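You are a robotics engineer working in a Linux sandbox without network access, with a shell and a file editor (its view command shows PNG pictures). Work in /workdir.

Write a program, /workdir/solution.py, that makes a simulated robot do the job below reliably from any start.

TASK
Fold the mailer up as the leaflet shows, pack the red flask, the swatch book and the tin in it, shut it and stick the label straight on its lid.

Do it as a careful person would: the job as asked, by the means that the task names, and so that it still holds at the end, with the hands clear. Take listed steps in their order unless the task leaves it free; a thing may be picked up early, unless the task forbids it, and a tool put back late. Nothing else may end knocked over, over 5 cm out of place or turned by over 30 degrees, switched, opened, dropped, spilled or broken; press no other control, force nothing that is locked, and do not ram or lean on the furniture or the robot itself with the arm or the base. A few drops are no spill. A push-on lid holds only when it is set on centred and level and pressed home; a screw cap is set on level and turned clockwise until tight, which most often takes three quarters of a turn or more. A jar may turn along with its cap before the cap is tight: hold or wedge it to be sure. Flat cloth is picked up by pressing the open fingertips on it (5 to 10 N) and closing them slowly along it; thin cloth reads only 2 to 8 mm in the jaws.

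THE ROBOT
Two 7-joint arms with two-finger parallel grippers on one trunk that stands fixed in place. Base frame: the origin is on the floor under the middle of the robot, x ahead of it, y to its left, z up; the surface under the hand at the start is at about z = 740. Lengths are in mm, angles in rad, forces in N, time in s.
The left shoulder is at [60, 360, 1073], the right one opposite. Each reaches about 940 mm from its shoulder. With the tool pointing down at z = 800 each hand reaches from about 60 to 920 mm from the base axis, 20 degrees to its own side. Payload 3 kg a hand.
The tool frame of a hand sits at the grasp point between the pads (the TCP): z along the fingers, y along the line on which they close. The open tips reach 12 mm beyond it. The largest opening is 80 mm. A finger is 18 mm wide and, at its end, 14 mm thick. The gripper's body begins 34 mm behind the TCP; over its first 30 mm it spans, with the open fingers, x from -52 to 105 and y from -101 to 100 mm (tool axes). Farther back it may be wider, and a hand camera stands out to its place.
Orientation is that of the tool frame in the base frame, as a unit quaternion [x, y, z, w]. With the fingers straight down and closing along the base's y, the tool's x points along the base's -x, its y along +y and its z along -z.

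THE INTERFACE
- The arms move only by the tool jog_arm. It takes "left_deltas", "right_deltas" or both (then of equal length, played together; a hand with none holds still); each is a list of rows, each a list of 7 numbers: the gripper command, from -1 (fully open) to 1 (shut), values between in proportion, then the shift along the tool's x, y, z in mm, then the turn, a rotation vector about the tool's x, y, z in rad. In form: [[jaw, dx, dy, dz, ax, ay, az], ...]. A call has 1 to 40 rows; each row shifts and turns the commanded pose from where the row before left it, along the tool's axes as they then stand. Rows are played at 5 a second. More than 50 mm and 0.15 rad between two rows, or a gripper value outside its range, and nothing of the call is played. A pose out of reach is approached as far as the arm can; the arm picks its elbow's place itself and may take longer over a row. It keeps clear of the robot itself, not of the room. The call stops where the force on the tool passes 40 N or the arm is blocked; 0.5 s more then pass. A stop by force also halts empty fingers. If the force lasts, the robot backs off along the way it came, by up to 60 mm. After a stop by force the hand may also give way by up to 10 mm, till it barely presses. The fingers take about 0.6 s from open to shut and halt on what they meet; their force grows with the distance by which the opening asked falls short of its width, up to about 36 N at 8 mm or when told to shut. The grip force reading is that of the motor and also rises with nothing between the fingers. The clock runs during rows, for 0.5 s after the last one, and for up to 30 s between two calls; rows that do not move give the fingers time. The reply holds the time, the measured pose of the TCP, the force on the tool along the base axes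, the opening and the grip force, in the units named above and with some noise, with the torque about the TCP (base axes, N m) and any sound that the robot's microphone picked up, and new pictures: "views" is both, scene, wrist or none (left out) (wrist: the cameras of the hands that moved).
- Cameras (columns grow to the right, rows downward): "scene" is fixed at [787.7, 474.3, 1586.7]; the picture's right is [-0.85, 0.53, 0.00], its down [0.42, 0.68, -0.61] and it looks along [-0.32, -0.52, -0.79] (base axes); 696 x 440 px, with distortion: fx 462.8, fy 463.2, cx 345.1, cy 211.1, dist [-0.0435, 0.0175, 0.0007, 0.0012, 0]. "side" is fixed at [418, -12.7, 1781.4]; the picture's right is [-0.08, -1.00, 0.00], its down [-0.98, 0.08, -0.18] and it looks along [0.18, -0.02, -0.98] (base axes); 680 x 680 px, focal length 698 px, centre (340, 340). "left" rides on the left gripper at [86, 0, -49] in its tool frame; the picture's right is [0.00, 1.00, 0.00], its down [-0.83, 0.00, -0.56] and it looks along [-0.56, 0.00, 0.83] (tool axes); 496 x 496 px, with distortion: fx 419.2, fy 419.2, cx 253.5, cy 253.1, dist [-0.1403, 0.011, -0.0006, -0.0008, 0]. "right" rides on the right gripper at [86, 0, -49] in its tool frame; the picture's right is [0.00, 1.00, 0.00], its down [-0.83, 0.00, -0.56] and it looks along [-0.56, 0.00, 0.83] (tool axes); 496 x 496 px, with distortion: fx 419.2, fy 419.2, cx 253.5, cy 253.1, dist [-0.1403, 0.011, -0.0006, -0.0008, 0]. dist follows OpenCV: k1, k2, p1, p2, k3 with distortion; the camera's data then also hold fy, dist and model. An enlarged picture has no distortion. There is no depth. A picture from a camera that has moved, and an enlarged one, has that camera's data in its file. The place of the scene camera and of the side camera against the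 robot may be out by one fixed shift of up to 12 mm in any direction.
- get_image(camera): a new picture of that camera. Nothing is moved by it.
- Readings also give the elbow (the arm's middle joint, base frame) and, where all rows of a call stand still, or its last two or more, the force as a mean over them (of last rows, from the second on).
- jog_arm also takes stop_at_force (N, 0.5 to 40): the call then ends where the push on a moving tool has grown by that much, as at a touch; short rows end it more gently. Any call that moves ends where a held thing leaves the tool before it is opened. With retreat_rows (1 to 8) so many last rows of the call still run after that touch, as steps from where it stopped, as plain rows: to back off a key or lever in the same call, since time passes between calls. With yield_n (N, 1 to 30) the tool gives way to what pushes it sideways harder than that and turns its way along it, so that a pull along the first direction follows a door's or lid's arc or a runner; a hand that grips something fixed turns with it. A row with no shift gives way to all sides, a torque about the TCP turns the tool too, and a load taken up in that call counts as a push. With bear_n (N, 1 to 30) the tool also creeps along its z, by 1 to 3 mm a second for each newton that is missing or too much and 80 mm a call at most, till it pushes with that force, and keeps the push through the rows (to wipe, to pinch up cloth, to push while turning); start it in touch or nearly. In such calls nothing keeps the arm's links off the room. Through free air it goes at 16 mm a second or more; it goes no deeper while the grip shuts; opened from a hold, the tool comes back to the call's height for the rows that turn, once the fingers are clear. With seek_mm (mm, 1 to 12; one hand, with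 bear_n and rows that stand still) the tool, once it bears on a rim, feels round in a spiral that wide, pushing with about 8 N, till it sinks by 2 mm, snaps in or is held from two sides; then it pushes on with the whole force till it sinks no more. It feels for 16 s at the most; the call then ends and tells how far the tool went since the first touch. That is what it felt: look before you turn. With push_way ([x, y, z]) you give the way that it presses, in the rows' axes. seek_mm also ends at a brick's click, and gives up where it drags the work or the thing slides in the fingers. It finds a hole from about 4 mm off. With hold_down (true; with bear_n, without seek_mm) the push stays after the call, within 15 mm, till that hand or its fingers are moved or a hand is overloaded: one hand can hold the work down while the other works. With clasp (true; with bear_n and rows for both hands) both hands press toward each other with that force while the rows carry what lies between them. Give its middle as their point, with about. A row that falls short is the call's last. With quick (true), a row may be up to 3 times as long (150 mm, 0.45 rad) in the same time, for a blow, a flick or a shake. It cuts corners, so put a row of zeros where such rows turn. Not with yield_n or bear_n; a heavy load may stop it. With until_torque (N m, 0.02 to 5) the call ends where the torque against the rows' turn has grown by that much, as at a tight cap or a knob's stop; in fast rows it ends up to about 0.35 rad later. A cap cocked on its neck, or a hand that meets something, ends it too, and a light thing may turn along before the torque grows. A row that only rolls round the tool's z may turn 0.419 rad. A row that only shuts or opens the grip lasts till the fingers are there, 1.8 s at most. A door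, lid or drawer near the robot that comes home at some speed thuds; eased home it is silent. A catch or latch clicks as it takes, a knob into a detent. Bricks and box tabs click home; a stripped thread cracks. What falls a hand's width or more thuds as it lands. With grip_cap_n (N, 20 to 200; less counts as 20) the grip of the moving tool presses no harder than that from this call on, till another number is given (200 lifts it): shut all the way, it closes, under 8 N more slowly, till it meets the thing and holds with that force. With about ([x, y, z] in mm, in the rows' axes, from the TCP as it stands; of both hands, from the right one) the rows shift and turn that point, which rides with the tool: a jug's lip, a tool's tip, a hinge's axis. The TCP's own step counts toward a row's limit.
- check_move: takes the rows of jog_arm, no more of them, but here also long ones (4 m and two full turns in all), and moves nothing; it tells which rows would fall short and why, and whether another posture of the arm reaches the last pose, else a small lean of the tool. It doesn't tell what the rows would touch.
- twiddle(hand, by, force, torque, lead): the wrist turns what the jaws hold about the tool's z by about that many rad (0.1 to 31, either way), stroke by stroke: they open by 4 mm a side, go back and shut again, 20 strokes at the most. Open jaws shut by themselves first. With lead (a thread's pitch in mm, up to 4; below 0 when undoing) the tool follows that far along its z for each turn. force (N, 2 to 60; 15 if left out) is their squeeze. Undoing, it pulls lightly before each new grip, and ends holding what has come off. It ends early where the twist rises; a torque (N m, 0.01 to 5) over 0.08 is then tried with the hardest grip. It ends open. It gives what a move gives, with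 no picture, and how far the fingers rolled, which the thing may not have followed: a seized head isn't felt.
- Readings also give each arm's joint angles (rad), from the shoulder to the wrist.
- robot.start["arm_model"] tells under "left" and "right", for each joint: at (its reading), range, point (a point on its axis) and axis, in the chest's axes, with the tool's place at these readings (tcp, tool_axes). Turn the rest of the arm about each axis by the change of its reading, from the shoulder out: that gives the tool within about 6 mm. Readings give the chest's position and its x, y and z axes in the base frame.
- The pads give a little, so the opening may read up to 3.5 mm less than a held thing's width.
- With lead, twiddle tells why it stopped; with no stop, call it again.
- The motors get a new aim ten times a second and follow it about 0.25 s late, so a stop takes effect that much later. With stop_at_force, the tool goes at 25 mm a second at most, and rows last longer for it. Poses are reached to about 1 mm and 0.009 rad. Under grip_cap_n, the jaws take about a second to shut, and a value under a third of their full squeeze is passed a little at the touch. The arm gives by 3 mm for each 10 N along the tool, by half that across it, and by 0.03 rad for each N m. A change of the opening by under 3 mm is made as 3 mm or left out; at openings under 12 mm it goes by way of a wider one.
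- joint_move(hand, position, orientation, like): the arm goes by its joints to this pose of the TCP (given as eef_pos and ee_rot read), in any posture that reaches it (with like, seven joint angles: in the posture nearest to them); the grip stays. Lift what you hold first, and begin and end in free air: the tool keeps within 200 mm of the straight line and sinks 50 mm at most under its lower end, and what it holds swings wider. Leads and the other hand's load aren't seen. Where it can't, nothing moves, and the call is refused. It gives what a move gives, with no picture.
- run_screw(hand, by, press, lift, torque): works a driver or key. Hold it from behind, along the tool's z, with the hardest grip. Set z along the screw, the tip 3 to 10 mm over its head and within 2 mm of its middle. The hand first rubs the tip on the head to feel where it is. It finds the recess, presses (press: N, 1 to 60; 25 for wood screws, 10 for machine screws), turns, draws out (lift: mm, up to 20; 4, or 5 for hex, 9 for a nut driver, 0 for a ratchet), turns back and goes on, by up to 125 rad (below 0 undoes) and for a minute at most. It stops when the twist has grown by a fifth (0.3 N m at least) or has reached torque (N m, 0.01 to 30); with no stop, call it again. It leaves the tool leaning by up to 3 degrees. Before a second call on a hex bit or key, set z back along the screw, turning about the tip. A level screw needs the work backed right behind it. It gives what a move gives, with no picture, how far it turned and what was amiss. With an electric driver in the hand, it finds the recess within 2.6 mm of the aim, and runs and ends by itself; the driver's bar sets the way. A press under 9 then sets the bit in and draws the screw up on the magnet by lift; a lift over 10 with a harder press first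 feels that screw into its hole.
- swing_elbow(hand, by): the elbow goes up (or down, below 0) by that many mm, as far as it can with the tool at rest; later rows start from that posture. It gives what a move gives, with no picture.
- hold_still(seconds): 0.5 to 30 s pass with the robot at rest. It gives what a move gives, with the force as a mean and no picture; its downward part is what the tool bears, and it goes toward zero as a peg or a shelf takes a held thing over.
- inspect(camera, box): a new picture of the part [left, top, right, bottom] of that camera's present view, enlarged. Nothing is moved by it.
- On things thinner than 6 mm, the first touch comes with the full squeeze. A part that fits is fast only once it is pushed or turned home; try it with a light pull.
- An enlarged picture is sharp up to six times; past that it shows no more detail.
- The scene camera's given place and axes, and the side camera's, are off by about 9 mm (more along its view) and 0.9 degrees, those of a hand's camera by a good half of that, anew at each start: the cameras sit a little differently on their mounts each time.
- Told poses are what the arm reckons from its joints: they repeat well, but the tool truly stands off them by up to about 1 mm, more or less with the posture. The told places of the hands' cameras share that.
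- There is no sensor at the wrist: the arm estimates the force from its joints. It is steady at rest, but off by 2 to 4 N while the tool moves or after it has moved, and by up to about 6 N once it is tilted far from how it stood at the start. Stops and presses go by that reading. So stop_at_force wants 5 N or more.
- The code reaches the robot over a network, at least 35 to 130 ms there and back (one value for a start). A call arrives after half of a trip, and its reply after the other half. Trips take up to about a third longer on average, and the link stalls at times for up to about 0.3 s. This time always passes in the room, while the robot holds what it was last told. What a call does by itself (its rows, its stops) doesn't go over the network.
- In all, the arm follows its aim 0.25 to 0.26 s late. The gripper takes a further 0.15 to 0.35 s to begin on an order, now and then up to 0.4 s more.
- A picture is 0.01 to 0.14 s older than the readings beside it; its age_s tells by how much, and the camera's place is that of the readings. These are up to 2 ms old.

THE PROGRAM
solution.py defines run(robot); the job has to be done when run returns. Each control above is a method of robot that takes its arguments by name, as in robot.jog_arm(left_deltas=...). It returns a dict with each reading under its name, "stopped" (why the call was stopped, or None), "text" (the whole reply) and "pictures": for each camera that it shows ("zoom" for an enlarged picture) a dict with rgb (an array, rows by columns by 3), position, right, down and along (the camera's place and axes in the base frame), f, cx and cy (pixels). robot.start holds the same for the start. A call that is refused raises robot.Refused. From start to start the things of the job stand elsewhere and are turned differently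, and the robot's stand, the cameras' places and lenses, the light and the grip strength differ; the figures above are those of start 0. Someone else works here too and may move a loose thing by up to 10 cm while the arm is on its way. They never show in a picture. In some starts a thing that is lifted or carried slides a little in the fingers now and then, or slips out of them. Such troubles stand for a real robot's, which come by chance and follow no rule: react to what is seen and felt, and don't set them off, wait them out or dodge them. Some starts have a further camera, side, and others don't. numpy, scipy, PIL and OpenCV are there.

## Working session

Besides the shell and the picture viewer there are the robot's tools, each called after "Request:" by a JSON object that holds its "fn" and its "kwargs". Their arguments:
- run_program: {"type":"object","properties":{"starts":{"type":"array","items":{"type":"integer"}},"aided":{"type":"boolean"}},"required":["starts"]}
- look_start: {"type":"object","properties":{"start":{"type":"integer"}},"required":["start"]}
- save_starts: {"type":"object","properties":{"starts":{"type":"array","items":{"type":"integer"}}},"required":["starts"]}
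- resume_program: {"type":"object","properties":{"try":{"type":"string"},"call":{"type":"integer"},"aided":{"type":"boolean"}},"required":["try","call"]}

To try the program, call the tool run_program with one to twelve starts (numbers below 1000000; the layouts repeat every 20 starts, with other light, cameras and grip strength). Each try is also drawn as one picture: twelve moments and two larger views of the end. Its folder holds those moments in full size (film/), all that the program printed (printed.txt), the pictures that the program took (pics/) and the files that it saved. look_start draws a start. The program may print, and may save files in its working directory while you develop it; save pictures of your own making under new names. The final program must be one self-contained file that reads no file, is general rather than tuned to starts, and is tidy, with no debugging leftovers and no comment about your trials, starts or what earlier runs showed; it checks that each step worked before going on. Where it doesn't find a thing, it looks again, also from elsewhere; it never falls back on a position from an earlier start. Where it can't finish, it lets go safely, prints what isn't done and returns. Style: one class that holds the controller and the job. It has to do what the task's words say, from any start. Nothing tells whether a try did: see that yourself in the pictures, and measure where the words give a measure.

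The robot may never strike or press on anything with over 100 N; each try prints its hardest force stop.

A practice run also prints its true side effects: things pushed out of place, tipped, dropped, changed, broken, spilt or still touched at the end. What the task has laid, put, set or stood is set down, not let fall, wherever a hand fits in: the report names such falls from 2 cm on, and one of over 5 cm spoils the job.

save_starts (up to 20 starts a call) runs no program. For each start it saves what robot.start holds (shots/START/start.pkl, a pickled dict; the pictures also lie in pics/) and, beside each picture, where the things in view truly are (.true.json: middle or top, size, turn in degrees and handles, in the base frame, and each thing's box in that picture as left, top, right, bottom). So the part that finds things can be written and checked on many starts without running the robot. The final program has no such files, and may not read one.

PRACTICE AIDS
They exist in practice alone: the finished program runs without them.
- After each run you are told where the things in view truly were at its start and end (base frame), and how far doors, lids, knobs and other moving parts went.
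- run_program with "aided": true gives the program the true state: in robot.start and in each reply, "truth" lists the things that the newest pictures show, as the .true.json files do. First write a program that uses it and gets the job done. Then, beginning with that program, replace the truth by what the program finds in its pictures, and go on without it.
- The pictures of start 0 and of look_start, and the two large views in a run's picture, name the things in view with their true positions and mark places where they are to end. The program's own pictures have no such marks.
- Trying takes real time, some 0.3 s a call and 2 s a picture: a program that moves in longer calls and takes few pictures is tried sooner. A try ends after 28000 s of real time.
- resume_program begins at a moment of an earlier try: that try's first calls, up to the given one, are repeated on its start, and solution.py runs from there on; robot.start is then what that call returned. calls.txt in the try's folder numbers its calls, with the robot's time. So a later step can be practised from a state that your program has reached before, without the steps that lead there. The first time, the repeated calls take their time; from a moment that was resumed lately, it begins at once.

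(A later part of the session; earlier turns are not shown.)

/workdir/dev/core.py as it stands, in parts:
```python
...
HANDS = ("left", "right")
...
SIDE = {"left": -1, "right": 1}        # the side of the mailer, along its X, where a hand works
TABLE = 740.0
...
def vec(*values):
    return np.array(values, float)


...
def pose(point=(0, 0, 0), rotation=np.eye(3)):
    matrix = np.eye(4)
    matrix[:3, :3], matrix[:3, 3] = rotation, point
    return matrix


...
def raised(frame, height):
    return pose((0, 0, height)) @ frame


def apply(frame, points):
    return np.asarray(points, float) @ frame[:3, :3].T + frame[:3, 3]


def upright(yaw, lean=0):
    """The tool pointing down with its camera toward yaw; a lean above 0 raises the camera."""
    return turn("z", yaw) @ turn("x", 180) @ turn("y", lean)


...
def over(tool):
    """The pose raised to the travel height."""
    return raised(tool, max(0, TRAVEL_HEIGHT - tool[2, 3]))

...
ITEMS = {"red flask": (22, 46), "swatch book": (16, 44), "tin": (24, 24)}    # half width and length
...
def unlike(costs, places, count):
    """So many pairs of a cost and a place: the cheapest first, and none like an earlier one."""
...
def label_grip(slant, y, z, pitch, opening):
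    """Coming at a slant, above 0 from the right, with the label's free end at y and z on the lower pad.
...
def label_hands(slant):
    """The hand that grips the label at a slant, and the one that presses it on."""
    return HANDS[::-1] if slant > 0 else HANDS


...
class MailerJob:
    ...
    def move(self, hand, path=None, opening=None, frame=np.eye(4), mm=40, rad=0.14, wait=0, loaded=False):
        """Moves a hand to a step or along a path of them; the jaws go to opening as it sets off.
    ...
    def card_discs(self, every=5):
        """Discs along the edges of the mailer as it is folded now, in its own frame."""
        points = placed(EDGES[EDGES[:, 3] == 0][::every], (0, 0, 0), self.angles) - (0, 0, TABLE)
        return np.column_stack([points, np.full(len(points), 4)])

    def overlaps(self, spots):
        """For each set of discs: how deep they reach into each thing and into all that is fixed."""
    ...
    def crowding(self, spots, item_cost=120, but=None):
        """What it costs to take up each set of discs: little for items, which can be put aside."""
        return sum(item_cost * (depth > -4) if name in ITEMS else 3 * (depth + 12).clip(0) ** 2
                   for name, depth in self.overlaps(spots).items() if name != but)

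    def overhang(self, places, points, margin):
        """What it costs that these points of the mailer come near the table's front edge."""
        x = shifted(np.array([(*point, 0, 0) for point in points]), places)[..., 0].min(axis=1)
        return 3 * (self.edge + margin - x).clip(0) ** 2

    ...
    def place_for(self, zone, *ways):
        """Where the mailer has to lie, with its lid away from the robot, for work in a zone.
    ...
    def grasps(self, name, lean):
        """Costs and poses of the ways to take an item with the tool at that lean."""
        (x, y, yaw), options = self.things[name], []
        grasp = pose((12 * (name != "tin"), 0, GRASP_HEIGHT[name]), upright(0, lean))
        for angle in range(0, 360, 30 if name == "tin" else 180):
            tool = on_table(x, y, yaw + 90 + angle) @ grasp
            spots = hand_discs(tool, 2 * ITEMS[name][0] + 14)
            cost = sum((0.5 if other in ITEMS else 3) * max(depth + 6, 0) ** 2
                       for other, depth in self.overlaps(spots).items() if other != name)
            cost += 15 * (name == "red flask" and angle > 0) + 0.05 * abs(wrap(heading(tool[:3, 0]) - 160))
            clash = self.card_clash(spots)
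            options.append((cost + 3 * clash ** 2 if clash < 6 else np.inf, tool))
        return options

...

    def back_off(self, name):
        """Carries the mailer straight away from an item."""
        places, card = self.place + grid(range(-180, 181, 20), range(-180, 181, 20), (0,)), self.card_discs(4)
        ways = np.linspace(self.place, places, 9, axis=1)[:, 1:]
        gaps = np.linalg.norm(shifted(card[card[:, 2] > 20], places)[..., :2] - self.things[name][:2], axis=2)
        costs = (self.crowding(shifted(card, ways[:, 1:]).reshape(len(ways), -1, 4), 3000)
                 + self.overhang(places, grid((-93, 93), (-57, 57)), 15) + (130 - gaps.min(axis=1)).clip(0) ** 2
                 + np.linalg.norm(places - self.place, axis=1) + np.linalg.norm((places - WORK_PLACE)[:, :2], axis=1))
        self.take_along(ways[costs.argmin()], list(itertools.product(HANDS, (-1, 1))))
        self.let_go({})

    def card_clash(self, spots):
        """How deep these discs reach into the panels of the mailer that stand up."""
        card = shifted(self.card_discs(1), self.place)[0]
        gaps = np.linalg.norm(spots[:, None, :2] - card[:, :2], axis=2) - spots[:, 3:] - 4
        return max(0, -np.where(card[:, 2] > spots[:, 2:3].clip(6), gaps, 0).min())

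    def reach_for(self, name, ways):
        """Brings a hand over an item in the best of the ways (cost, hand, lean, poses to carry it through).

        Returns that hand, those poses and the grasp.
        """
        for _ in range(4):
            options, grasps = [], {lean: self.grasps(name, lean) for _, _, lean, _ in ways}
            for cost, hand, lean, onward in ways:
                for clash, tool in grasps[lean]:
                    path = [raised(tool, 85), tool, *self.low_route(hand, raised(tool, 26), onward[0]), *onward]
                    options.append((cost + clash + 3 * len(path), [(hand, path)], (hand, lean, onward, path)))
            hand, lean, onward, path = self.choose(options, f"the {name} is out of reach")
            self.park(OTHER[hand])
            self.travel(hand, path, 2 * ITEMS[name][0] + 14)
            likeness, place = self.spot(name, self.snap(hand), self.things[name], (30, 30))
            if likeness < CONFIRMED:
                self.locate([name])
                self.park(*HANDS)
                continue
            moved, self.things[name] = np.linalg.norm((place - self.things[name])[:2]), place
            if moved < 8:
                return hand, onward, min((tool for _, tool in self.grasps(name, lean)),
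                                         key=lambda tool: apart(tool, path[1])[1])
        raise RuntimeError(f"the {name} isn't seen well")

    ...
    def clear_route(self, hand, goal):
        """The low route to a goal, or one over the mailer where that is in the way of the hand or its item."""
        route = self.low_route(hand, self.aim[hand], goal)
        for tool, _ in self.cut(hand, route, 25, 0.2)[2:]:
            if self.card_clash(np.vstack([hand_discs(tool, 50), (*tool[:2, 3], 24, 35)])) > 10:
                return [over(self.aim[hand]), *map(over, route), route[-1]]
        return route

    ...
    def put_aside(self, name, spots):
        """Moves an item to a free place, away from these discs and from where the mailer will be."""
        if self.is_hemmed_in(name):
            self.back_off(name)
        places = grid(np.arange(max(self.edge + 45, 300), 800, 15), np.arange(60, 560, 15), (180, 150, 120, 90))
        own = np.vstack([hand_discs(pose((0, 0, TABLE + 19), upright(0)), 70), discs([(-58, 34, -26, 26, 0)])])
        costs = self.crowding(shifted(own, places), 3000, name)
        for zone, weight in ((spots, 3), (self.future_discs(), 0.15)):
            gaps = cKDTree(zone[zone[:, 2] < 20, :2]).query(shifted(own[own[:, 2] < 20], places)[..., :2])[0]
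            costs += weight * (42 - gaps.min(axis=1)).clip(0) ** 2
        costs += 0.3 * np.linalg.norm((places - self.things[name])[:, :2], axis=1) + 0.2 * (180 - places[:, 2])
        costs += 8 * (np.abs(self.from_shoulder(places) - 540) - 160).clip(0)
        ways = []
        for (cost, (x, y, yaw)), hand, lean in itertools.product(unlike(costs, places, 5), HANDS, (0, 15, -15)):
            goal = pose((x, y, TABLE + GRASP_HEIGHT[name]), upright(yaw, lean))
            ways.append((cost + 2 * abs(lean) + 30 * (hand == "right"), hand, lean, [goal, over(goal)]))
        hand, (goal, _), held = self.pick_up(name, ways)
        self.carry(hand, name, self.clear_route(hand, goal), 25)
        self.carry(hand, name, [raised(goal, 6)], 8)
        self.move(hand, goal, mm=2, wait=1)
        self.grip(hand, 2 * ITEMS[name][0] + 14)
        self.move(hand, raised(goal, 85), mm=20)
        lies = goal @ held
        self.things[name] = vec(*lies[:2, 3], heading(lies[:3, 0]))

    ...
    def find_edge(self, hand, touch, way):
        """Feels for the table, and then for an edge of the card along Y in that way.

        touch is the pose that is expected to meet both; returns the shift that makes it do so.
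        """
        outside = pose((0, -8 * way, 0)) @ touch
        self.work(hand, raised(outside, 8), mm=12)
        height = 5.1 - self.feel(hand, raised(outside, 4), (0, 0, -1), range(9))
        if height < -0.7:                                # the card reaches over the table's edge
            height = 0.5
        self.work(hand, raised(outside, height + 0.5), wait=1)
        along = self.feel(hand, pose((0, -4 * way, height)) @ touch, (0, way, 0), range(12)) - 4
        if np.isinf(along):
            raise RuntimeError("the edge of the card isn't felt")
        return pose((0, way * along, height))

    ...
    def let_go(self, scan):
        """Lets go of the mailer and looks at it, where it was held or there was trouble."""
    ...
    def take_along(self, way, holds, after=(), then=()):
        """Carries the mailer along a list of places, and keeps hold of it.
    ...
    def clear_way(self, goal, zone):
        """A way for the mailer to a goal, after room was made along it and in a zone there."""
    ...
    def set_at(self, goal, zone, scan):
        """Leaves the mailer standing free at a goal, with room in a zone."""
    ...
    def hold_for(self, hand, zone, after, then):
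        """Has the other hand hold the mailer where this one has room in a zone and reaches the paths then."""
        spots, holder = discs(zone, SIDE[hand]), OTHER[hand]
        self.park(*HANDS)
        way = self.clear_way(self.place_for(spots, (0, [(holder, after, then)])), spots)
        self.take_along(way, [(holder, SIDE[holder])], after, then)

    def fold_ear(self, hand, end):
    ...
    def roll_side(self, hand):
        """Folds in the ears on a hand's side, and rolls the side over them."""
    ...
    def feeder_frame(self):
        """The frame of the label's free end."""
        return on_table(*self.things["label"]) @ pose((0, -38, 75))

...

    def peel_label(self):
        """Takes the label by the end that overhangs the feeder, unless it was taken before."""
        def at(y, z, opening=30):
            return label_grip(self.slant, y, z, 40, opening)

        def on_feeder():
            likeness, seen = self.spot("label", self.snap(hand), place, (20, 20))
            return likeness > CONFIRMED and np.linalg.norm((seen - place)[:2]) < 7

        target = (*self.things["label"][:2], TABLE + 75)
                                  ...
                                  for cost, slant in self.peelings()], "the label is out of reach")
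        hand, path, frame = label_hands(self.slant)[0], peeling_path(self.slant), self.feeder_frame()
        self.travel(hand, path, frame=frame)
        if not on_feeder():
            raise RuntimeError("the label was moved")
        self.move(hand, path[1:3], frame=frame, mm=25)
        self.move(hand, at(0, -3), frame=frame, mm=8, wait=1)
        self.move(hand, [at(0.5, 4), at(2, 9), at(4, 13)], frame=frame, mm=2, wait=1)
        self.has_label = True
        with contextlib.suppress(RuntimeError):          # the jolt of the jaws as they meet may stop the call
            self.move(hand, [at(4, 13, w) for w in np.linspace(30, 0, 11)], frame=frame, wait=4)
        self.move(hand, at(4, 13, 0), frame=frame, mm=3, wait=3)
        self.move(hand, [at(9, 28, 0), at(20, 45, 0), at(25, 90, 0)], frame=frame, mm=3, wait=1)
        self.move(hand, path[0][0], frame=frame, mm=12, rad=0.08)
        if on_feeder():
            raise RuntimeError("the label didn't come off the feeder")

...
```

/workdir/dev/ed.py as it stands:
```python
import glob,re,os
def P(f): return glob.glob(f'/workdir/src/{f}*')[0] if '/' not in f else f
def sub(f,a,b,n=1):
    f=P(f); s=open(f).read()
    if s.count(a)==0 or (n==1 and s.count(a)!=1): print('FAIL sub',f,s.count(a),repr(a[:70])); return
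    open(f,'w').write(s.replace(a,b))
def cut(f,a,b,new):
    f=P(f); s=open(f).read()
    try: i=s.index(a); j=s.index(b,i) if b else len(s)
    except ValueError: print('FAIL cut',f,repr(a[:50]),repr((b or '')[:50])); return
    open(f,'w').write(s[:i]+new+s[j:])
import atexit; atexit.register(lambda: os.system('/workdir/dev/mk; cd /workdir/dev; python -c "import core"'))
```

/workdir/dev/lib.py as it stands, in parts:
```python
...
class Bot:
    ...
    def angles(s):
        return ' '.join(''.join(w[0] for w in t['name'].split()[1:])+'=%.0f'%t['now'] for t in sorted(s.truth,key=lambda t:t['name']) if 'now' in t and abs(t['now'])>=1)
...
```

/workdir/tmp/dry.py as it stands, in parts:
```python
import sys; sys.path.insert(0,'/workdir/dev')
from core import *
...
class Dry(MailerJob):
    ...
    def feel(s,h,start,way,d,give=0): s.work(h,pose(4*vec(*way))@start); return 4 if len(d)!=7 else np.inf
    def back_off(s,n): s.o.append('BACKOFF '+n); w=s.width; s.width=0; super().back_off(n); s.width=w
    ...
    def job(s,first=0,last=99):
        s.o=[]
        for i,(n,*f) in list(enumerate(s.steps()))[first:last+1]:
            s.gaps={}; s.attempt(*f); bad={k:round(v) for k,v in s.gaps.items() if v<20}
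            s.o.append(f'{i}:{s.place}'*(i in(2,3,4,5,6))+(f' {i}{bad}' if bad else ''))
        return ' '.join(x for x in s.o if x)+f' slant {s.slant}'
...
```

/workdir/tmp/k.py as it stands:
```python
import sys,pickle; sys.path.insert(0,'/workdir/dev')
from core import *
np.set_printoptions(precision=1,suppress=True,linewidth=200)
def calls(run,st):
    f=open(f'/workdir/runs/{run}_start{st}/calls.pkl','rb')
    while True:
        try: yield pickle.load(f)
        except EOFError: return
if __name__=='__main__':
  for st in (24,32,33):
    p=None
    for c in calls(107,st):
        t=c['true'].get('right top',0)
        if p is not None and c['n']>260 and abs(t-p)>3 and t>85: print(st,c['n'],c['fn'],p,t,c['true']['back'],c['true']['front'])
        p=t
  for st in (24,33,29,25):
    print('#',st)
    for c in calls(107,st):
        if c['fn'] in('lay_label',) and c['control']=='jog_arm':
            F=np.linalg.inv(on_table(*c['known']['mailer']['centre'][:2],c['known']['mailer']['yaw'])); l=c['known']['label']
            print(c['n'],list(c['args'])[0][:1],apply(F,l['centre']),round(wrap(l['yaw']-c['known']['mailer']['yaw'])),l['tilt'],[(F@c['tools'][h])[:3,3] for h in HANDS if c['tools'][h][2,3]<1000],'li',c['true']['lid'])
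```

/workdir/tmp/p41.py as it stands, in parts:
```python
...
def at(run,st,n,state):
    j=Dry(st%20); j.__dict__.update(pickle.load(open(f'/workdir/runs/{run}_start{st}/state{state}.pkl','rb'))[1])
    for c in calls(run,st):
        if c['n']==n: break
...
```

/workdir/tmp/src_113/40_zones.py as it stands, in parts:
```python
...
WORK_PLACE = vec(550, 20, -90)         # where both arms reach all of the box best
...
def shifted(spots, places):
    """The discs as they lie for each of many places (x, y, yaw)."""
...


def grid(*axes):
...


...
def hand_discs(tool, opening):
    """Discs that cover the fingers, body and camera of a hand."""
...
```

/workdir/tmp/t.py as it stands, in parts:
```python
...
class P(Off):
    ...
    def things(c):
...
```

```bash
cd /workdir; cat > tmp/e1.py <<'E'
import sys; sys.path.insert(0,'/workdir/dev')
from ed import *
sub('80','''        height = 5.1 - self.feel(hand, raised(outside, 4), (0, 0, -1), range(9))
        if height < -0.7:  ''','''        height = 4.7 - self.feel(hand, raised(outside, 4), (0, 0, -1), range(11))
        if height < -2.5:  ''')
sub('80','''        way = self.clear_way(self.place_for(spots, (0, [(holder, after, then)])), spots)
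        self.take_along(way, [(holder, SIDE[holder])], after, then)
''','''        goal = self.place_for(spots, (0, [(holder, after, then)]))
        if self.troubled:                                # with whichever hand reaches it
            self.set_at(goal, spots, {})
        self.take_along(self.clear_way(goal, spots), [(holder, SIDE[holder])], after, then)
''')
open('src/40_zones.py','a').write('''

def wrist_disc(tool):
    """A disc that covers the wrist over a hand, which stands out toward the shoulder."""
    above = apply(tool, (0, 0, -210))
    way = vec(60, 360 if above[1] > -100 else -360) - above[:2]
    return vec(*above[:2] + 88 * way / np.linalg.norm(way), above[2] - TABLE - 55, 72)
''')
sub('75','clash = self.card_clash(spots)\n','clash = self.card_clash([*spots, wrist_disc(tool)], self.place)[0]\n')
cut('75','    def back_off(self, name):','    def reach_for(','''    def back_off(self, name):
        """Carries the mailer straight away from an item."""
        places = self.place + grid(range(-180, 181, 20), range(-180, 181, 20), (-25, 0, 25))
        ways, (x, y, _) = np.linspace(self.place, places, 9, axis=1)[:, 1:], self.things[name]
        costs = (self.crowding(shifted(self.card_discs(4), ways[:, 1:]).reshape(len(ways), -1, 4), 3000)
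                 + self.card_clash([(x, y, 20, 126), wrist_disc(pose((x, y, TABLE + 18), upright(0)))], places) ** 2
                 + self.overhang(places, grid((-93, 93), (-57, 57)), 15) + (375 - places[:, 0]).clip(0) ** 2
                 + sum(np.linalg.norm((places - near) * (1, 1, 1.5), axis=1) for near in (self.place, WORK_PLACE)))
        self.take_along(ways[costs.argmin()], list(itertools.product(HANDS, (-1, 1))))
        self.let_go({})

    def card_clash(self, spots, places):
        """For each place of the mailer: how deep these discs reach into the panels that stand up."""
        card = shifted(self.card_discs(1), places)
        return np.max([(radius + 4 - np.hypot(card[..., 0] - x, card[..., 1] - y)) * (card[..., 2] > max(height, 6))
                       for x, y, height, radius in spots], axis=(0, 2))

''')
sub('75','''            if self.card_clash(np.vstack([hand_discs(tool, 50), (*tool[:2, 3], 24, 35)])) > 10:''','''            if self.card_clash([*hand_discs(tool, 50), wrist_disc(tool), (*tool[:2, 3], 24, 35)], self.place)[0] > 10:''')
sub('85','''        self.has_label = True
        with contextlib.suppress(RuntimeError):          # the jolt of the jaws as they meet may stop the call
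            self.move(hand, [at(4, 13, w) for w in np.linspace(30, 0, 11)], frame=frame, wait=4)
        self.move(hand, at(4, 13, 0), frame=frame, mm=3, wait=3)
        self.move(hand, [at(9, 28, 0), at(20, 45, 0), at(25, 90, 0)], frame=frame, mm=3, wait=1)
''','''        self.has_label = True
        self.pinch_label(4, 13)
        self.move(hand, [at(9, 28, 0), at(20, 45, 0), at(25, 90, 0)], frame=frame, mm=3, wait=1)
        self.pinch_label(25, 90)
''')
sub('85','''    def peel_label(self):
''','''    def pinch_label(self, y, z):
        """Shuts the jaws on the label, which lies on the lower pad at y and z, until they hold it firmly."""
        hand, frame = label_hands(self.slant)[0], self.feeder_frame()
        for _ in range(4):
            opening = self.state[hand + "_opening"]
            if opening < 0.85 and self.state[hand + "_finger_force"] > 15:
                return
            grips = [label_grip(self.slant, y, z, 40, w) for w in np.arange(3 * round(max(opening, 6) / 3), -1, -3)]
            with contextlib.suppress(RuntimeError):      # the jolt of the jaws as they meet may stop the call
                self.move(hand, grips[:1] * 4 + grips, frame=frame, mm=3, wait=7)

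    def peel_label(self):
''')
E
python tmp/e1.py; cat tmp/p41.py | head -30; cat tmp/dry.py
```

```text
import sys; sys.path.insert(0,'/workdir/tmp')
from k import *
from dry import Dry
def at(run,st,n,state):
    j=Dry(st%20); j.__dict__.update(pickle.load(open(f'/workdir/runs/{run}_start{st}/state{state}.pkl','rb'))[1])
    for c in calls(run,st):
        if c['n']==n: break
    for h in HANDS:
        j.state[h+'_joint angles']=c['joints'][h]; j.aim[h]=j.cmd[h]=c['tools'][h]
    j.place=c['place']; return j
if __name__=='__main__':
  np.set_printoptions(precision=2)
  j=at(109,41,621,13); F=on_table(*j.place); print(j.place,j.posture('left'),j.arms['left']['ranges'].T)
  for sl in (-35,-50,35,50,58,65):
    h,lay,then=j.laying(sl); s,p=j.plan(h,lay,then,F); print(sl,s,len(p)); print(p[:3])
    for q in p[:1]:
        qs=np.linspace(j.posture(h)[0],q,7); print((j.links(h,qs)[:,-1]@j.arms[h]['tool'])[:,:3,3].round())
import sys; sys.path.insert(0,'/workdir/dev')
from core import *
import pickle,time,traceback
np.set_printoptions(precision=0,suppress=True,linewidth=200)
class Dry(MailerJob):
    tries=1
    def __init__(s,st):
        class R:
            start=pickle.load(open(f'/workdir/shots/{st%20}/start.pkl','rb'))
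            class Refused(Exception): pass
            def check_move(**k): return {'text':''}
        super().__init__(R); s.place,s.things,s.edge,s.room=pickle.load(open(f'/workdir/tmp/map{st}.pkl','rb'))
        s.cmd=dict(s.aim); s.gaps={}; s.t=0; s.width=0; s.pics=0; s.calls=0
    def where(s):
        f=[x for x in traceback.extract_stack() if x.filename.endswith('core.py') and x.name not in('call','move','go','work','grip','dwell','snap','travel','attempt','run','approach','carry')]
        return f[-1].name if f[-1].name not in('park',) or len(f)<2 else f[-2].name+'.park'
    def put(s,h,w):
        q,ok=s.follow(h,s.cmd[h],s.posture(h)); r=s.arms[h]['ranges']
        if not ok[0] or (q[0]<r[:,0]-(np.arange(7)==3)*.3).any() or (q[0]>r[:,1]).any(): s.gaps[w+' REACH '+h]=-99
        s.state[h+'_joint angles']=q[0]
        s.state[h+'_eef_pos']=s.cmd[h][:3,3]; s.state[h+'_ee_rot']=Rotation.from_matrix(s.cmd[h][:3,:3]).as_quat()
        s.gaps[w]=min(s.gaps.get(w,999),s.arm_gap('left',s.posture('left'),s.posture('right'))[0,0])
    def call(s,c,**k):
        s.calls+=1; w=s.where()
        if c=='hold_still': s.t+=k['seconds']
        if c=='joint_move':
            h=k['hand']; s.t+=3.5; s.cmd[h]=pose(k['position'],Rotation.from_quat(k['orientation']).as_matrix()); s.state[h+'_joint angles']=k['like']; s.put(h,w)
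        if c!='jog_arm': return {'stopped':None,'text':''}
        s.t+=.7; h=next(iter(k))[:-7]
        for r in k[h+'_deltas']:
            s.t+=.2; assert np.linalg.norm(r[1:4])<=50 and np.linalg.norm(r[4:])<=.15
            s.cmd[h]=s.cmd[h]@pose(r[1:4],spin(r[4:])); s.put(h,w)
            s.state[h+'_opening']=max(40-40*r[0],s.width or 3)
        s.clicked=True
        return {'stopped':None,'text':''}
    def plan(s,hand,path,then=(),frame=np.eye(4)):
        r=super().plan(hand,path,then,frame)
        if traceback.extract_stack()[-2].line.startswith('postures, first') and r[0]>80: s.gaps['strain '+s.where()]=-min(r[0],999)
        return r
    def survey(s): s.park(*HANDS)
    def snap(s,h): s.pics+=1; return 1
    def feel(s,h,start,way,d,give=0): s.work(h,pose(4*vec(*way))@start); return 4 if len(d)!=7 else np.inf
    def back_off(s,n): s.o.append('BACKOFF '+n); w=s.width; s.width=0; super().back_off(n); s.width=w
    def look(s,*hands,scan=None):
        points = placed(CORNERS, s.place, s.angles)
        target = (points.min(axis=0) + points.max(axis=0)) / 2 * (1, 1, 0.7) + (0, 0, 0.3 * TABLE)
        src=itertools.cycle([s.outlooks(h, target, 30, 440, (65, 125, 95, 30)) for h in hands]); v=[]
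        for _ in range(4*len(hands)):
            v+=itertools.islice(next(src),1)
            if len(v)>1: return
        s.gaps['NO LOOK '+str(hands)]=-99
    def approach(s,*a): s.go(*a); s.pics+=1
    def spot(s,name,v,around,half,lift=0): return (0 if s.has_label and name=='label' else 1,s.things[name]) if name in s.things and not lift else (1,s.place)
    def pick_up(s,n,o): s.width=2*ITEMS[n][0]; return super().pick_up(n,o)
    def put_aside(s,n,sp): super().put_aside(n,sp); s.width=0; s.o.append('aside '+n)
    def pack(s,n): super().pack(n); s.width=0
    def report(s,t): traceback.print_exc()
    def job(s,first=0,last=99):
        s.o=[]
        for i,(n,*f) in list(enumerate(s.steps()))[first:last+1]:
            s.gaps={}; s.attempt(*f); bad={k:round(v) for k,v in s.gaps.items() if v<20}
            s.o.append(f'{i}:{s.place}'*(i in(2,3,4,5,6))+(f' {i}{bad}' if bad else ''))
        return ' '.join(x for x in s.o if x)+f' slant {s.slant}'
if __name__=='__main__':
    for st in map(int,sys.argv[1:]):
        t=time.time(); j=Dry(st); print(st,j.job(),'| T',round(j.t),'pics',j.pics,'calls',j.calls,'cpu',round(time.time()-t),flush=True)
```

```bash
cd /workdir; cat > tmp/p95.py <<'E'
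import sys,time; sys.path.insert(0,'/workdir/tmp')
from p41 import *
j=at(115,95,198,4); j.holder=None; j.things['red flask']=vec(601.5,106.5,270); j.o=[]; t=time.time()
print(j.place,j.angles['back'],j.angles['lid'],[c for c,_ in j.grasps('red flask',0)])
j.back_off('red flask'); print(j.place,[c for c,_ in j.grasps('red flask',0)],time.time()-t)
j.troubled=False
print(j.job(4,13))
j=at(115,95,254,4); j.holder=None; j.things['red flask']=vec(657,150,-90); j.troubled=True; j.o=[]; j.roll_side('right'); print(j.place,j.gaps)
E
python tmp/p95.py 2>&1 | tail -12; (python tmp/dry.py 0 1 2 3 4 5 6 7 8 9 > tmp/o1.txt 2>&1 &); python tmp/dry.py 10 11 12 13 15 16 17 18 19 > tmp/o2.txt 2>&1; sleep 30; cat tmp/o1.txt tmp/o2.txt | cut -c1-330
```

```text
[477.  -6. -83.] 79.83396319422286 -16.33919797018153 [inf, inf]
[377. -26. -58.] [np.float64(1331.0), inf] 1.1037840843200684
aside swatch book 4:[ 500.  176. -104.] 5:[488.  56. -90.] 6:[ 464.   80. -104.]  7{'strain hold_tuck': -153, 'strain bend_wing': -160} BACKOFF red flask aside red flask  13{'strain lay_label': -93} slant -35
[512. 236. -97.] {'swing': np.float64(62.04410459239247), 'reach_for': np.float64(231.18545315802322), 'pick_up': np.float64(220.5079624449919), 'put_aside': np.float64(224.78463259230654), 'rise': np.float64(179.32530380124155), 'strain take_hold': np.float64(-160.75134717839776), 'take_hold': np.float64(259.7462111224008), 'take_along': np.float64(211.49275609430845), 'let_go': np.float64(261.6223589171808), 'fold_ears': np.float64(160.94218125411118), 'fold_ear': np.float64(95.61823772596061), 'roll_over': np.float64(402.12754589274186), 'raise_side': np.float64(98.13233960762116), 'roll_in': np.float64(51.240524445697304)}
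0 2:[560. -28. -48.] 3:[560. -28. -97.] 3{'rise REACH left': -99} 4:[512. -28. -97.] 4{'rise REACH right': -99} 5:[512. -28. -97.] 6:[ 536.   20. -111.]  12{'rise': 9} slant -35 | T 1054 pics 71 calls 389 cpu 35
1 2:[428. -52. -15.] 3:[488. -40. -83.] aside tin 4:[ 548.  176. -104.] 5:[548.  56. -97.] 6:[428. -40. -76.] slant -35 | T 1092 pics 73 calls 404 cpu 38
2 aside red flask aside swatch book aside tin 2:[440. -40. -26.] 3:[536. -16. -83.] 3{'rise REACH left': -99} 4:[536.  -4. -90.] 5:[536.  -4. -90.] 6:[464. -28. -90.]  13{'strain lay_label': -82} slant 58 | T 1132 pics 77 calls 428 cpu 39
3 aside red flask 2:[416.  -4. -59.] 2{'rise REACH left': -99} 3:[488. -28. -83.] aside tin 4:[608.  80. -97.] 5:[572.  32. -97.] 6:[524. -28. -97.]  12{'rise': 20} slant -58 | T 1111 pics 75 calls 419 cpu 32
4 aside swatch book 2:[452. -64. -37.] BACKOFF tin aside tin 3:[512. -28. -83.] 4:[548.  20. -90.] 4{'rise REACH right': -99} 5:[584.  20. -97.] 6:[524.  20. -90.] slant 58 | T 1140 pics 78 calls 431 cpu 37
5 2:[404. -64. -26.] 3:[464. -28. -83.] aside red flask 4:[ 536.   92. -104.] aside red flask 5:[536.  68. -90.] 6:[452. 104. -97.] aside tin  11{'strain reach_for': -190}  13{'strain lay_label': -126} slant -50 | T 1138 pics 77 calls 431 cpu 39
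6 2:[392.   8. -48.] 3:[536. -16. -83.] 3{'rise REACH left': -99} 4:[536.  44. -90.] 4{'rise REACH right': -99} 5:[572.  32. -90.] 6:[476.  80. -97.] aside red flask  13{'strain lay_label': -144} slant -35 | T 1082 pics 73 calls 405 cpu 29
7 aside red flask 2:[440. -16. -15.] 3:[536. -16. -90.] 3{'rise REACH left': -99} aside swatch book 4:[500. 104. -83.] 4{'rise REACH right': -99} 5:[536.  32. -90.] 6:[476. 104. -90.]  13{'strain lay_label': -97} slant -50 | T 1119 pics 75 calls 419 cpu 35
8 aside tin 2:[ 392. -100.  -15.] 3:[452. -52. -83.] 4:[476.   8. -83.] 4{'rise REACH right': -99} 5:[ 536. -136.  -69.] 6:[ 428. -124.  -83.] aside red flask slant -35 | T 1116 pics 75 calls 419 cpu 38
10 aside tin aside red flask aside swatch book 2:[ 572. -124.  -26.] 3:[560. -76. -83.] 4:[608.  68. -83.] 5:[584.  32. -83.] 6:[548.  68. -90.]  12{'rise': 17} slant 58 | T 1141 pics 77 calls 431 cpu 45
11 aside swatch book 2:[536. -76. -48.] 3:[536. -76. -83.] 4:[524.  68. -69.] 4{'rise REACH right': -99} 5:[524.  -4. -97.] 6:[560.   8. -97.]  12{'rise': 13} slant -50 | T 1087 pics 73 calls 406 cpu 32
12 2:[440.  56. -26.] 3:[512.  80. -90.] aside swatch book 4:[524. 140. -90.] 5:[524.  68. -90.] 6:[452.  56. -90.] aside tin  13{'strain peel_label': -85} slant 65 | T 1115 pics 75 calls 417 cpu 39
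13 aside red flask 2:[ 584.   92. -154.] 3:[584.  92. -97.] 3{'rise REACH left': -99} 4:[584.  92. -97.] 5:[572.  44. -97.] 6:[572.  44. -97.]  12{'rise': 10} slant -50 | T 1050 pics 70 calls 389 cpu 30
15 aside red flask 2:[380. -52. -15.] 3:[476.  -4. -83.] aside red flask 4:[ 500.  200. -104.] 5:[500.  56. -90.] 6:[ 452.   80. -104.]  7{'strain hold_tuck': -163, 'strain bend_wing': -164} aside swatch book  13{'strain lay_label': -116} slant -35 | T 1137 pics 77 calls 430 cpu 41
16 aside red flask 2:[452.  20. -15.] 3:[524.  56. -90.] 4:[ 536.  164. -104.] 5:[512.  80. -97.] 6:[476. 152. -83.]  13{'strain lay_label': -163} slant -50 | T 1092 pics 73 calls 404 cpu 30
17 aside red flask 2:[380. -16. -15.] 2{'rise REACH left': -99} 3:[536.   8. -90.] aside tin 4:[464. 200. -90.] 4{'strain raise_side': -86} 5:[560.  -4. -90.] 6:[476. 128. -90.] aside swatch book  13{'strain lay_label': -103} slant -50 | T 1144 pics 77 calls 430 cpu 51
18 2:[ 488.   -4. -143.] aside red flask 3:[536.   8. -97.] 3{'rise REACH left': -99} aside swatch book 4:[ 620.   92. -104.] 5:[584.  44. -97.] 6:[524.  32. -97.]  12{'rise': 19} slant -50 | T 1111 pics 75 calls 418 cpu 24
19 2:[488. -40. -26.] 3:[512. -28. -83.] 4:[572.  92. -90.] 5:[572.  80. -90.] 6:[560.  68. -90.]  12{'rise': 15} slant -50 | T 1066 pics 71 calls 392 cpu 23
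```

```bash
cd /workdir; cat tmp/o1.txt | tail -1 | cut -c1-300; cat > tmp/e1.py <<'E'
import sys; sys.path.insert(0,'/workdir/dev')
from ed import *
sub('75','''            spots = hand_discs(tool, 2 * ITEMS[name][0] + 14)
            cost = sum((0.5 if other in ITEMS else 3) * max(depth + 6, 0) ** 2
                       for other, depth in self.overlaps(spots).items() if other != name)
''','''            cost = sum((0.5 if other in ITEMS else 3) * max(depth + 6, 0) ** 2 for other, depth
                       in self.overlaps(hand_discs(tool, 2 * ITEMS[name][0] + 14)).items() if other != name)
''')
sub('75','clash = self.card_clash([*spots, wrist_disc(tool)], self.place)[0]\n','clash = self.hand_clash(tool, 2 * ITEMS[name][0] + 14)\n')
sub('75','''    def reach_for(''','''    def hand_clash(self, tool, opening, *load):
        """How deep a hand, its wrist or the discs of its load reach into the mailer."""
        return self.card_clash([*hand_discs(tool, opening), wrist_disc(tool), *load], self.place)[0]

    def reach_for(''')
sub('75','''self.card_clash([*hand_discs(tool, 50), wrist_disc(tool), (*tool[:2, 3], 24, 35)], self.place)[0] > 10:''','''self.hand_clash(tool, 50, (*tool[:2, 3], 24, 35)) > 10:''')
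sub('75','unlike(costs, places, 5)','unlike(costs, places, 7)')
sub('75','''            ways.append((cost + 2 * abs(lean) + 30 * (hand == "right"), hand, lean, [goal, over(goal)]))
''','''            cost += 2 * abs(lean) + 30 * (hand == "right") + 3 * self.hand_clash(goal, 60) ** 2
            ways.append((cost, hand, lean, [goal, over(goal)]))
''')
E
python tmp/e1.py; (python tmp/dry.py 4 9 > tmp/o1.txt 2>&1 &); python tmp/dry.py 15 2 > tmp/o2.txt 2>&1; sleep 5; cat tmp/o1.txt tmp/o2.txt | cut -c1-330; dev/T 115 92 168 200 fr,err | cut -c1-150 | head -20; grep -n "== 4" -A12 runs/115_start92/log.txt | cut -c1-160 | head -24
```

```text
9 aside red flask 2:[476.  68. -48.] 2{'rise REACH left': -99} 3:[572.  44. -83.] 4:[572. 104. -90.] 5:[560.  32. -90.] 6:[488.  32. -90.]  7{'strain hold_tuck': -84, 'strain bend_wing': -85} slant 58 | T 1084 pics 73 calls 404 cpu 32
4 aside swatch book 2:[452. -64. -37.] BACKOFF tin aside tin 3:[512. -28. -83.] 4:[548.  20. -90.] 4{'rise REACH right': -99} 5:[584.  20. -97.] 6:[524.  20. -90.] slant 58 | T 1140 pics 78 calls 431 cpu 34
9 aside red flask 2:[476.  68. -48.] 2{'rise REACH left': -99} 3:[572.  44. -83.] 4:[572. 104. -90.] 5:[560.  32. -90.] 6:[488.  32. -90.]  7{'strain hold_tuck': -84, 'strain bend_wing': -85} slant 58 | T 1084 pics 73 calls 404 cpu 30
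15 aside red flask 2:[380. -52. -15.] 3:[476.  -4. -83.] aside red flask 4:[ 500.  200. -104.] 5:[500.  56. -90.] 6:[ 452.   80. -104.]  7{'strain hold_tuck': -163, 'strain bend_wing': -164} aside swatch book  13{'strain lay_label': -116} slant -35 | T 1137 pics 77 calls 430 cpu 40
2 aside red flask aside swatch book aside tin 2:[440. -40. -26.] 3:[536. -16. -83.] 3{'rise REACH left': -99} 4:[536.  -4. -90.] 5:[536.  -4. -90.] 6:[464. -28. -90.]  13{'strain lay_label': -82} slant 58 | T 1132 pics 77 calls 428 cpu 37
[168] is_still_there:1356 l:[-345 -66 46] F[0 0 0] o46 fr=81 err [-0.7 0.1 -0.2] get gap 548
[169] pick_up:1367 l:[-344 -65 17] F[-1 -1 0] o46 fr=81 err [-0.7 0.1 -0.2] g 556
[170] pick_up:1368 l:[-344 -65 17] F[-1 -1 0] o31 fr=81 err [-0.7 0.1 -0.2] g 556
[171] pick_up:1370 l:[-345 -66 43] F[0 -1 -2] o31 fr=81 err [-0.7 0.1 -0.2] g 549
[172] put_aside:1413 l:[-359 33 44] F[2 -2 1] o11 fr=81 err [-0.7 0.1 -0.2] g 562
[173] make_room:1289 l:[-359 33 44] F[2 -2 1] o11 fr=81 err [-0.7 0.1 -0.2] get gap 562
[174] withdraw:925 l:[-359 34 43] F[2 -2 0] o25 fr=81 err [-0.7 0.1 -0.2] g 562
[175] withdraw:927 l:[-359 33 73] F[1 -1 -2] o25 fr=81 err [-0.7 0.1 -0.2] g 554
[176] rise:851 fr=81 err [-0.7 0.1 -0.2] g 526
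[177] swing:859 fr=81 err [-0.7 0.1 -0.2] joi gap 519
travel left strain 1 off 0.9 0.002 [-0.4 -0.3 0. 2.5 0. 0.9 -0.3]
[178] swing:859 fr=81 err [-0.7 0.1 -0.2] joi gap 515
[179] reach_for:1342 l:[-346 -66 102] F[-1 0 -3] o46 fr=81 err [-0.7 0.1 -0.2] g 534
travel left strain 1 off 0.7 0.005 [-0.1 0.1 0.1 2.6 -0. 0.4 -0.2]
[180] reach_for:1343 l:[-346 -66 102] F[-1 0 -3] o46 fr=81 err [-0.7 0.1 -0.2] get gap 534
[181] rise:851 fr=81 err [-0.7 0.1 -0.2] g 516
[182] swing:859 fr=81 err [-0.7 0.1 -0.2] joi gap 519
[183] reach_for:1342 l:[-360 -36 102] F[-1 -1 1] o46 fr=81 err [-0.7 0.1 -0.2] g 541
travel left strain 1 off 0.5 0.004 [-0.1 0.2 0. 2.5 -0. 0.4 -0.3]
[184] reach_for:1343 l:[-360 -36 102] F[-1 -1 1] o46 fr=81 err [-0.7 0.1 -0.2] get gap 541
17:== 4 the right side (call 154, t=345, 05:27)
18-[161] t=355 look q=0.85 lfe+5 rbe+12 | lfe=79 fr=81 lbe=80 ba=77 rbe=-13 li=-15 err [-0.7  0.1 -0.2]
19-  spot[166] swatch book 0.86 [499.  354.   76.5] [-2.  0.]
20-  spot[168] swatch book 0.78 [499.5 354.   76.5] [-1.5  0. ]
21-  !![172] stopped in row 6 (left hand): the held thing left the tool; the commanded pose is now the measured one
22-[172] t=381 TROUBLE stopped in row 6 (left hand): the held thing left the tool; the commanded pose i l:[-359   33   44] F[ 2 -2  1] o11 | lfe=79 fr=81 lbe=80
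23-  spot[180] swatch book 0.56 [531. 364.  74.] [-27.   7.]
24-  spot[184] swatch book 0.86 [556.5 357.   74.5] [-1.5  0. ]
25-  spot[188] swatch book 0.86 [556.5 356.5  74.5] [-1.5 -0.5]
26-  spot[190] swatch book 0.78 [556.  357.   74.5] [-2.  0.]
27-  aside swatch book [499.  354.   76.5] [657. 360.  90.]
28-  bring [512.   6. -97.] -> [500. 224. -97.] left
29-[212] t=452 look q=0.85 lfe+5 rbe+12 | lfe=79 fr=87 lbe=80 ba=76 rbe=-13 li=-16 err [-0.1  0.8 -0.3]
```

```bash
cd /workdir; dev/bundle; cat > tmp/sl.py <<'E'
import sys,glob,re; sys.path.insert(0,'/workdir/tmp')
from k import *
for run in (106,107,109,113,115):
  for d in sorted(glob.glob(f'/workdir/runs/{run}_start*')):
    st=int(d.split('start')[1]); ref={}; out=[]
    for c in calls(run,st):
        for h in HANDS:
            T=np.linalg.inv(c['tools'][h]); held=None
            for n,t in c['known'].items():
                if n in ITEMS and abs(c['opening'][h]-2*ITEMS[n][0])<3 and np.linalg.norm(apply(T,t['centre']))<35: held=n
                if n=='label' and c['opening'][h]<1.2 and np.linalg.norm(apply(T,t['centre']))<50 and t['tilt']>30 and c['fn']!='peel_label': held=n
            if held:
                p=apply(T,c['known'][held]['centre'])
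                if (h,held) in ref and np.linalg.norm(p-ref[h,held])>(3 if held!='label' else 4) and c['fn'] not in('feel',) and not(c['fn']=='lay_label' and c['tools'][h][2,3]<830): out.append((c['n'],c['fn'],held[:3],(p-ref[h,held]).round().astype(int).tolist()))
                ref[h,held]=p
            else: ref={k:v for k,v in ref.items() if k[0]!=h}
    ev=[l.split(']')[0].split('[')[1] for l in open(d+'/log.txt') if '!!' in l and 'left the tool' in l]
    if out or ev: print(run,st,ev,out[:5])
E
python tmp/sl.py
```

```text
107 24 ['237', '239', '242', '302'] []
107 25 ['225', '227', '230', '240', '256', '304'] []
107 26 ['215', '224', '234', '298'] []
107 28 ['262', '335'] []
107 29 ['230', '233', '249', '298'] []
107 31 ['238', '239', '248', '256', '300', '302', '304'] []
107 32 ['264', '267', '275', '292', '336', '338', '339', '350'] [(444, 'pack', 'red', [0, 1, 3]), (445, 'pack', 'red', [0, 0, 6])]
107 33 ['225', '227', '234', '238', '246', '294', '297', '301'] []
107 34 ['98', '270', '273', '275', '277', '334'] []
107 36 ['225', '291'] []
109 41 ['231', '233', '236', '298', '301', '506'] []
109 42 ['243', '246', '254', '304'] []
109 43 ['266', '270', '273', '276', '343', '345', '347'] []
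109 44 ['247', '261', '279', '325'] []
109 47 ['242', '244', '246', '261', '310', '322'] []
109 50 ['289', '297', '312', '369'] []
109 52 ['224', '228', '236', '244'] []
109 55 ['244', '253', '302', '305', '308', '310'] []
109 56 ['240', '242', '306'] []
109 57 ['228', '231', '293', '295'] []
109 59 ['209', '211', '213', '217', '279', '281', '283'] []
113 60 ['256', '321', '413'] []
113 61 ['338'] []
113 64 ['241', '256', '267', '338'] []
113 65 ['226', '228', '230', '356', '358', '369'] []
113 66 ['223', '225', '229', '241', '252', '306'] []
113 68 ['258', '260', '262', '265', '320', '322', '324'] []
113 69 ['225', '244'] []
113 71 ['213', '256', '273', '355'] []
113 73 ['228', '231', '237', '294'] []
113 74 ['253', '268'] []
113 77 ['229', '231', '233', '236', '239', '245', '262', '311', '313', '315'] []
113 78 ['247', '325'] []
115 80 ['211', '213', '215', '217', '218', '220', '223', '280'] []
115 81 ['269', '271', '274', '276', '284', '294', '349', '356', '359'] []
115 82 ['254', '256', '313', '316', '567'] [(572, 'swing', 'lab', [6, 3, 7]), (573, 'swing', 'lab', [11, -1, 6]), (575, 'swing', 'lab', [4, 0, 1])]
115 83 ['242', '254', '257', '272', '355', '360'] []
115 85 ['237', '239', '241', '250', '314'] []
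115 86 ['213', '221'] []
115 87 ['240', '243', '246', '248', '257', '313'] []
115 90 ['277', '285'] []
115 92 ['172', '246', '263', '312', '314', '317'] []
115 94 ['241', '245', '249', '251', '257', '261', '266', '321'] []
```

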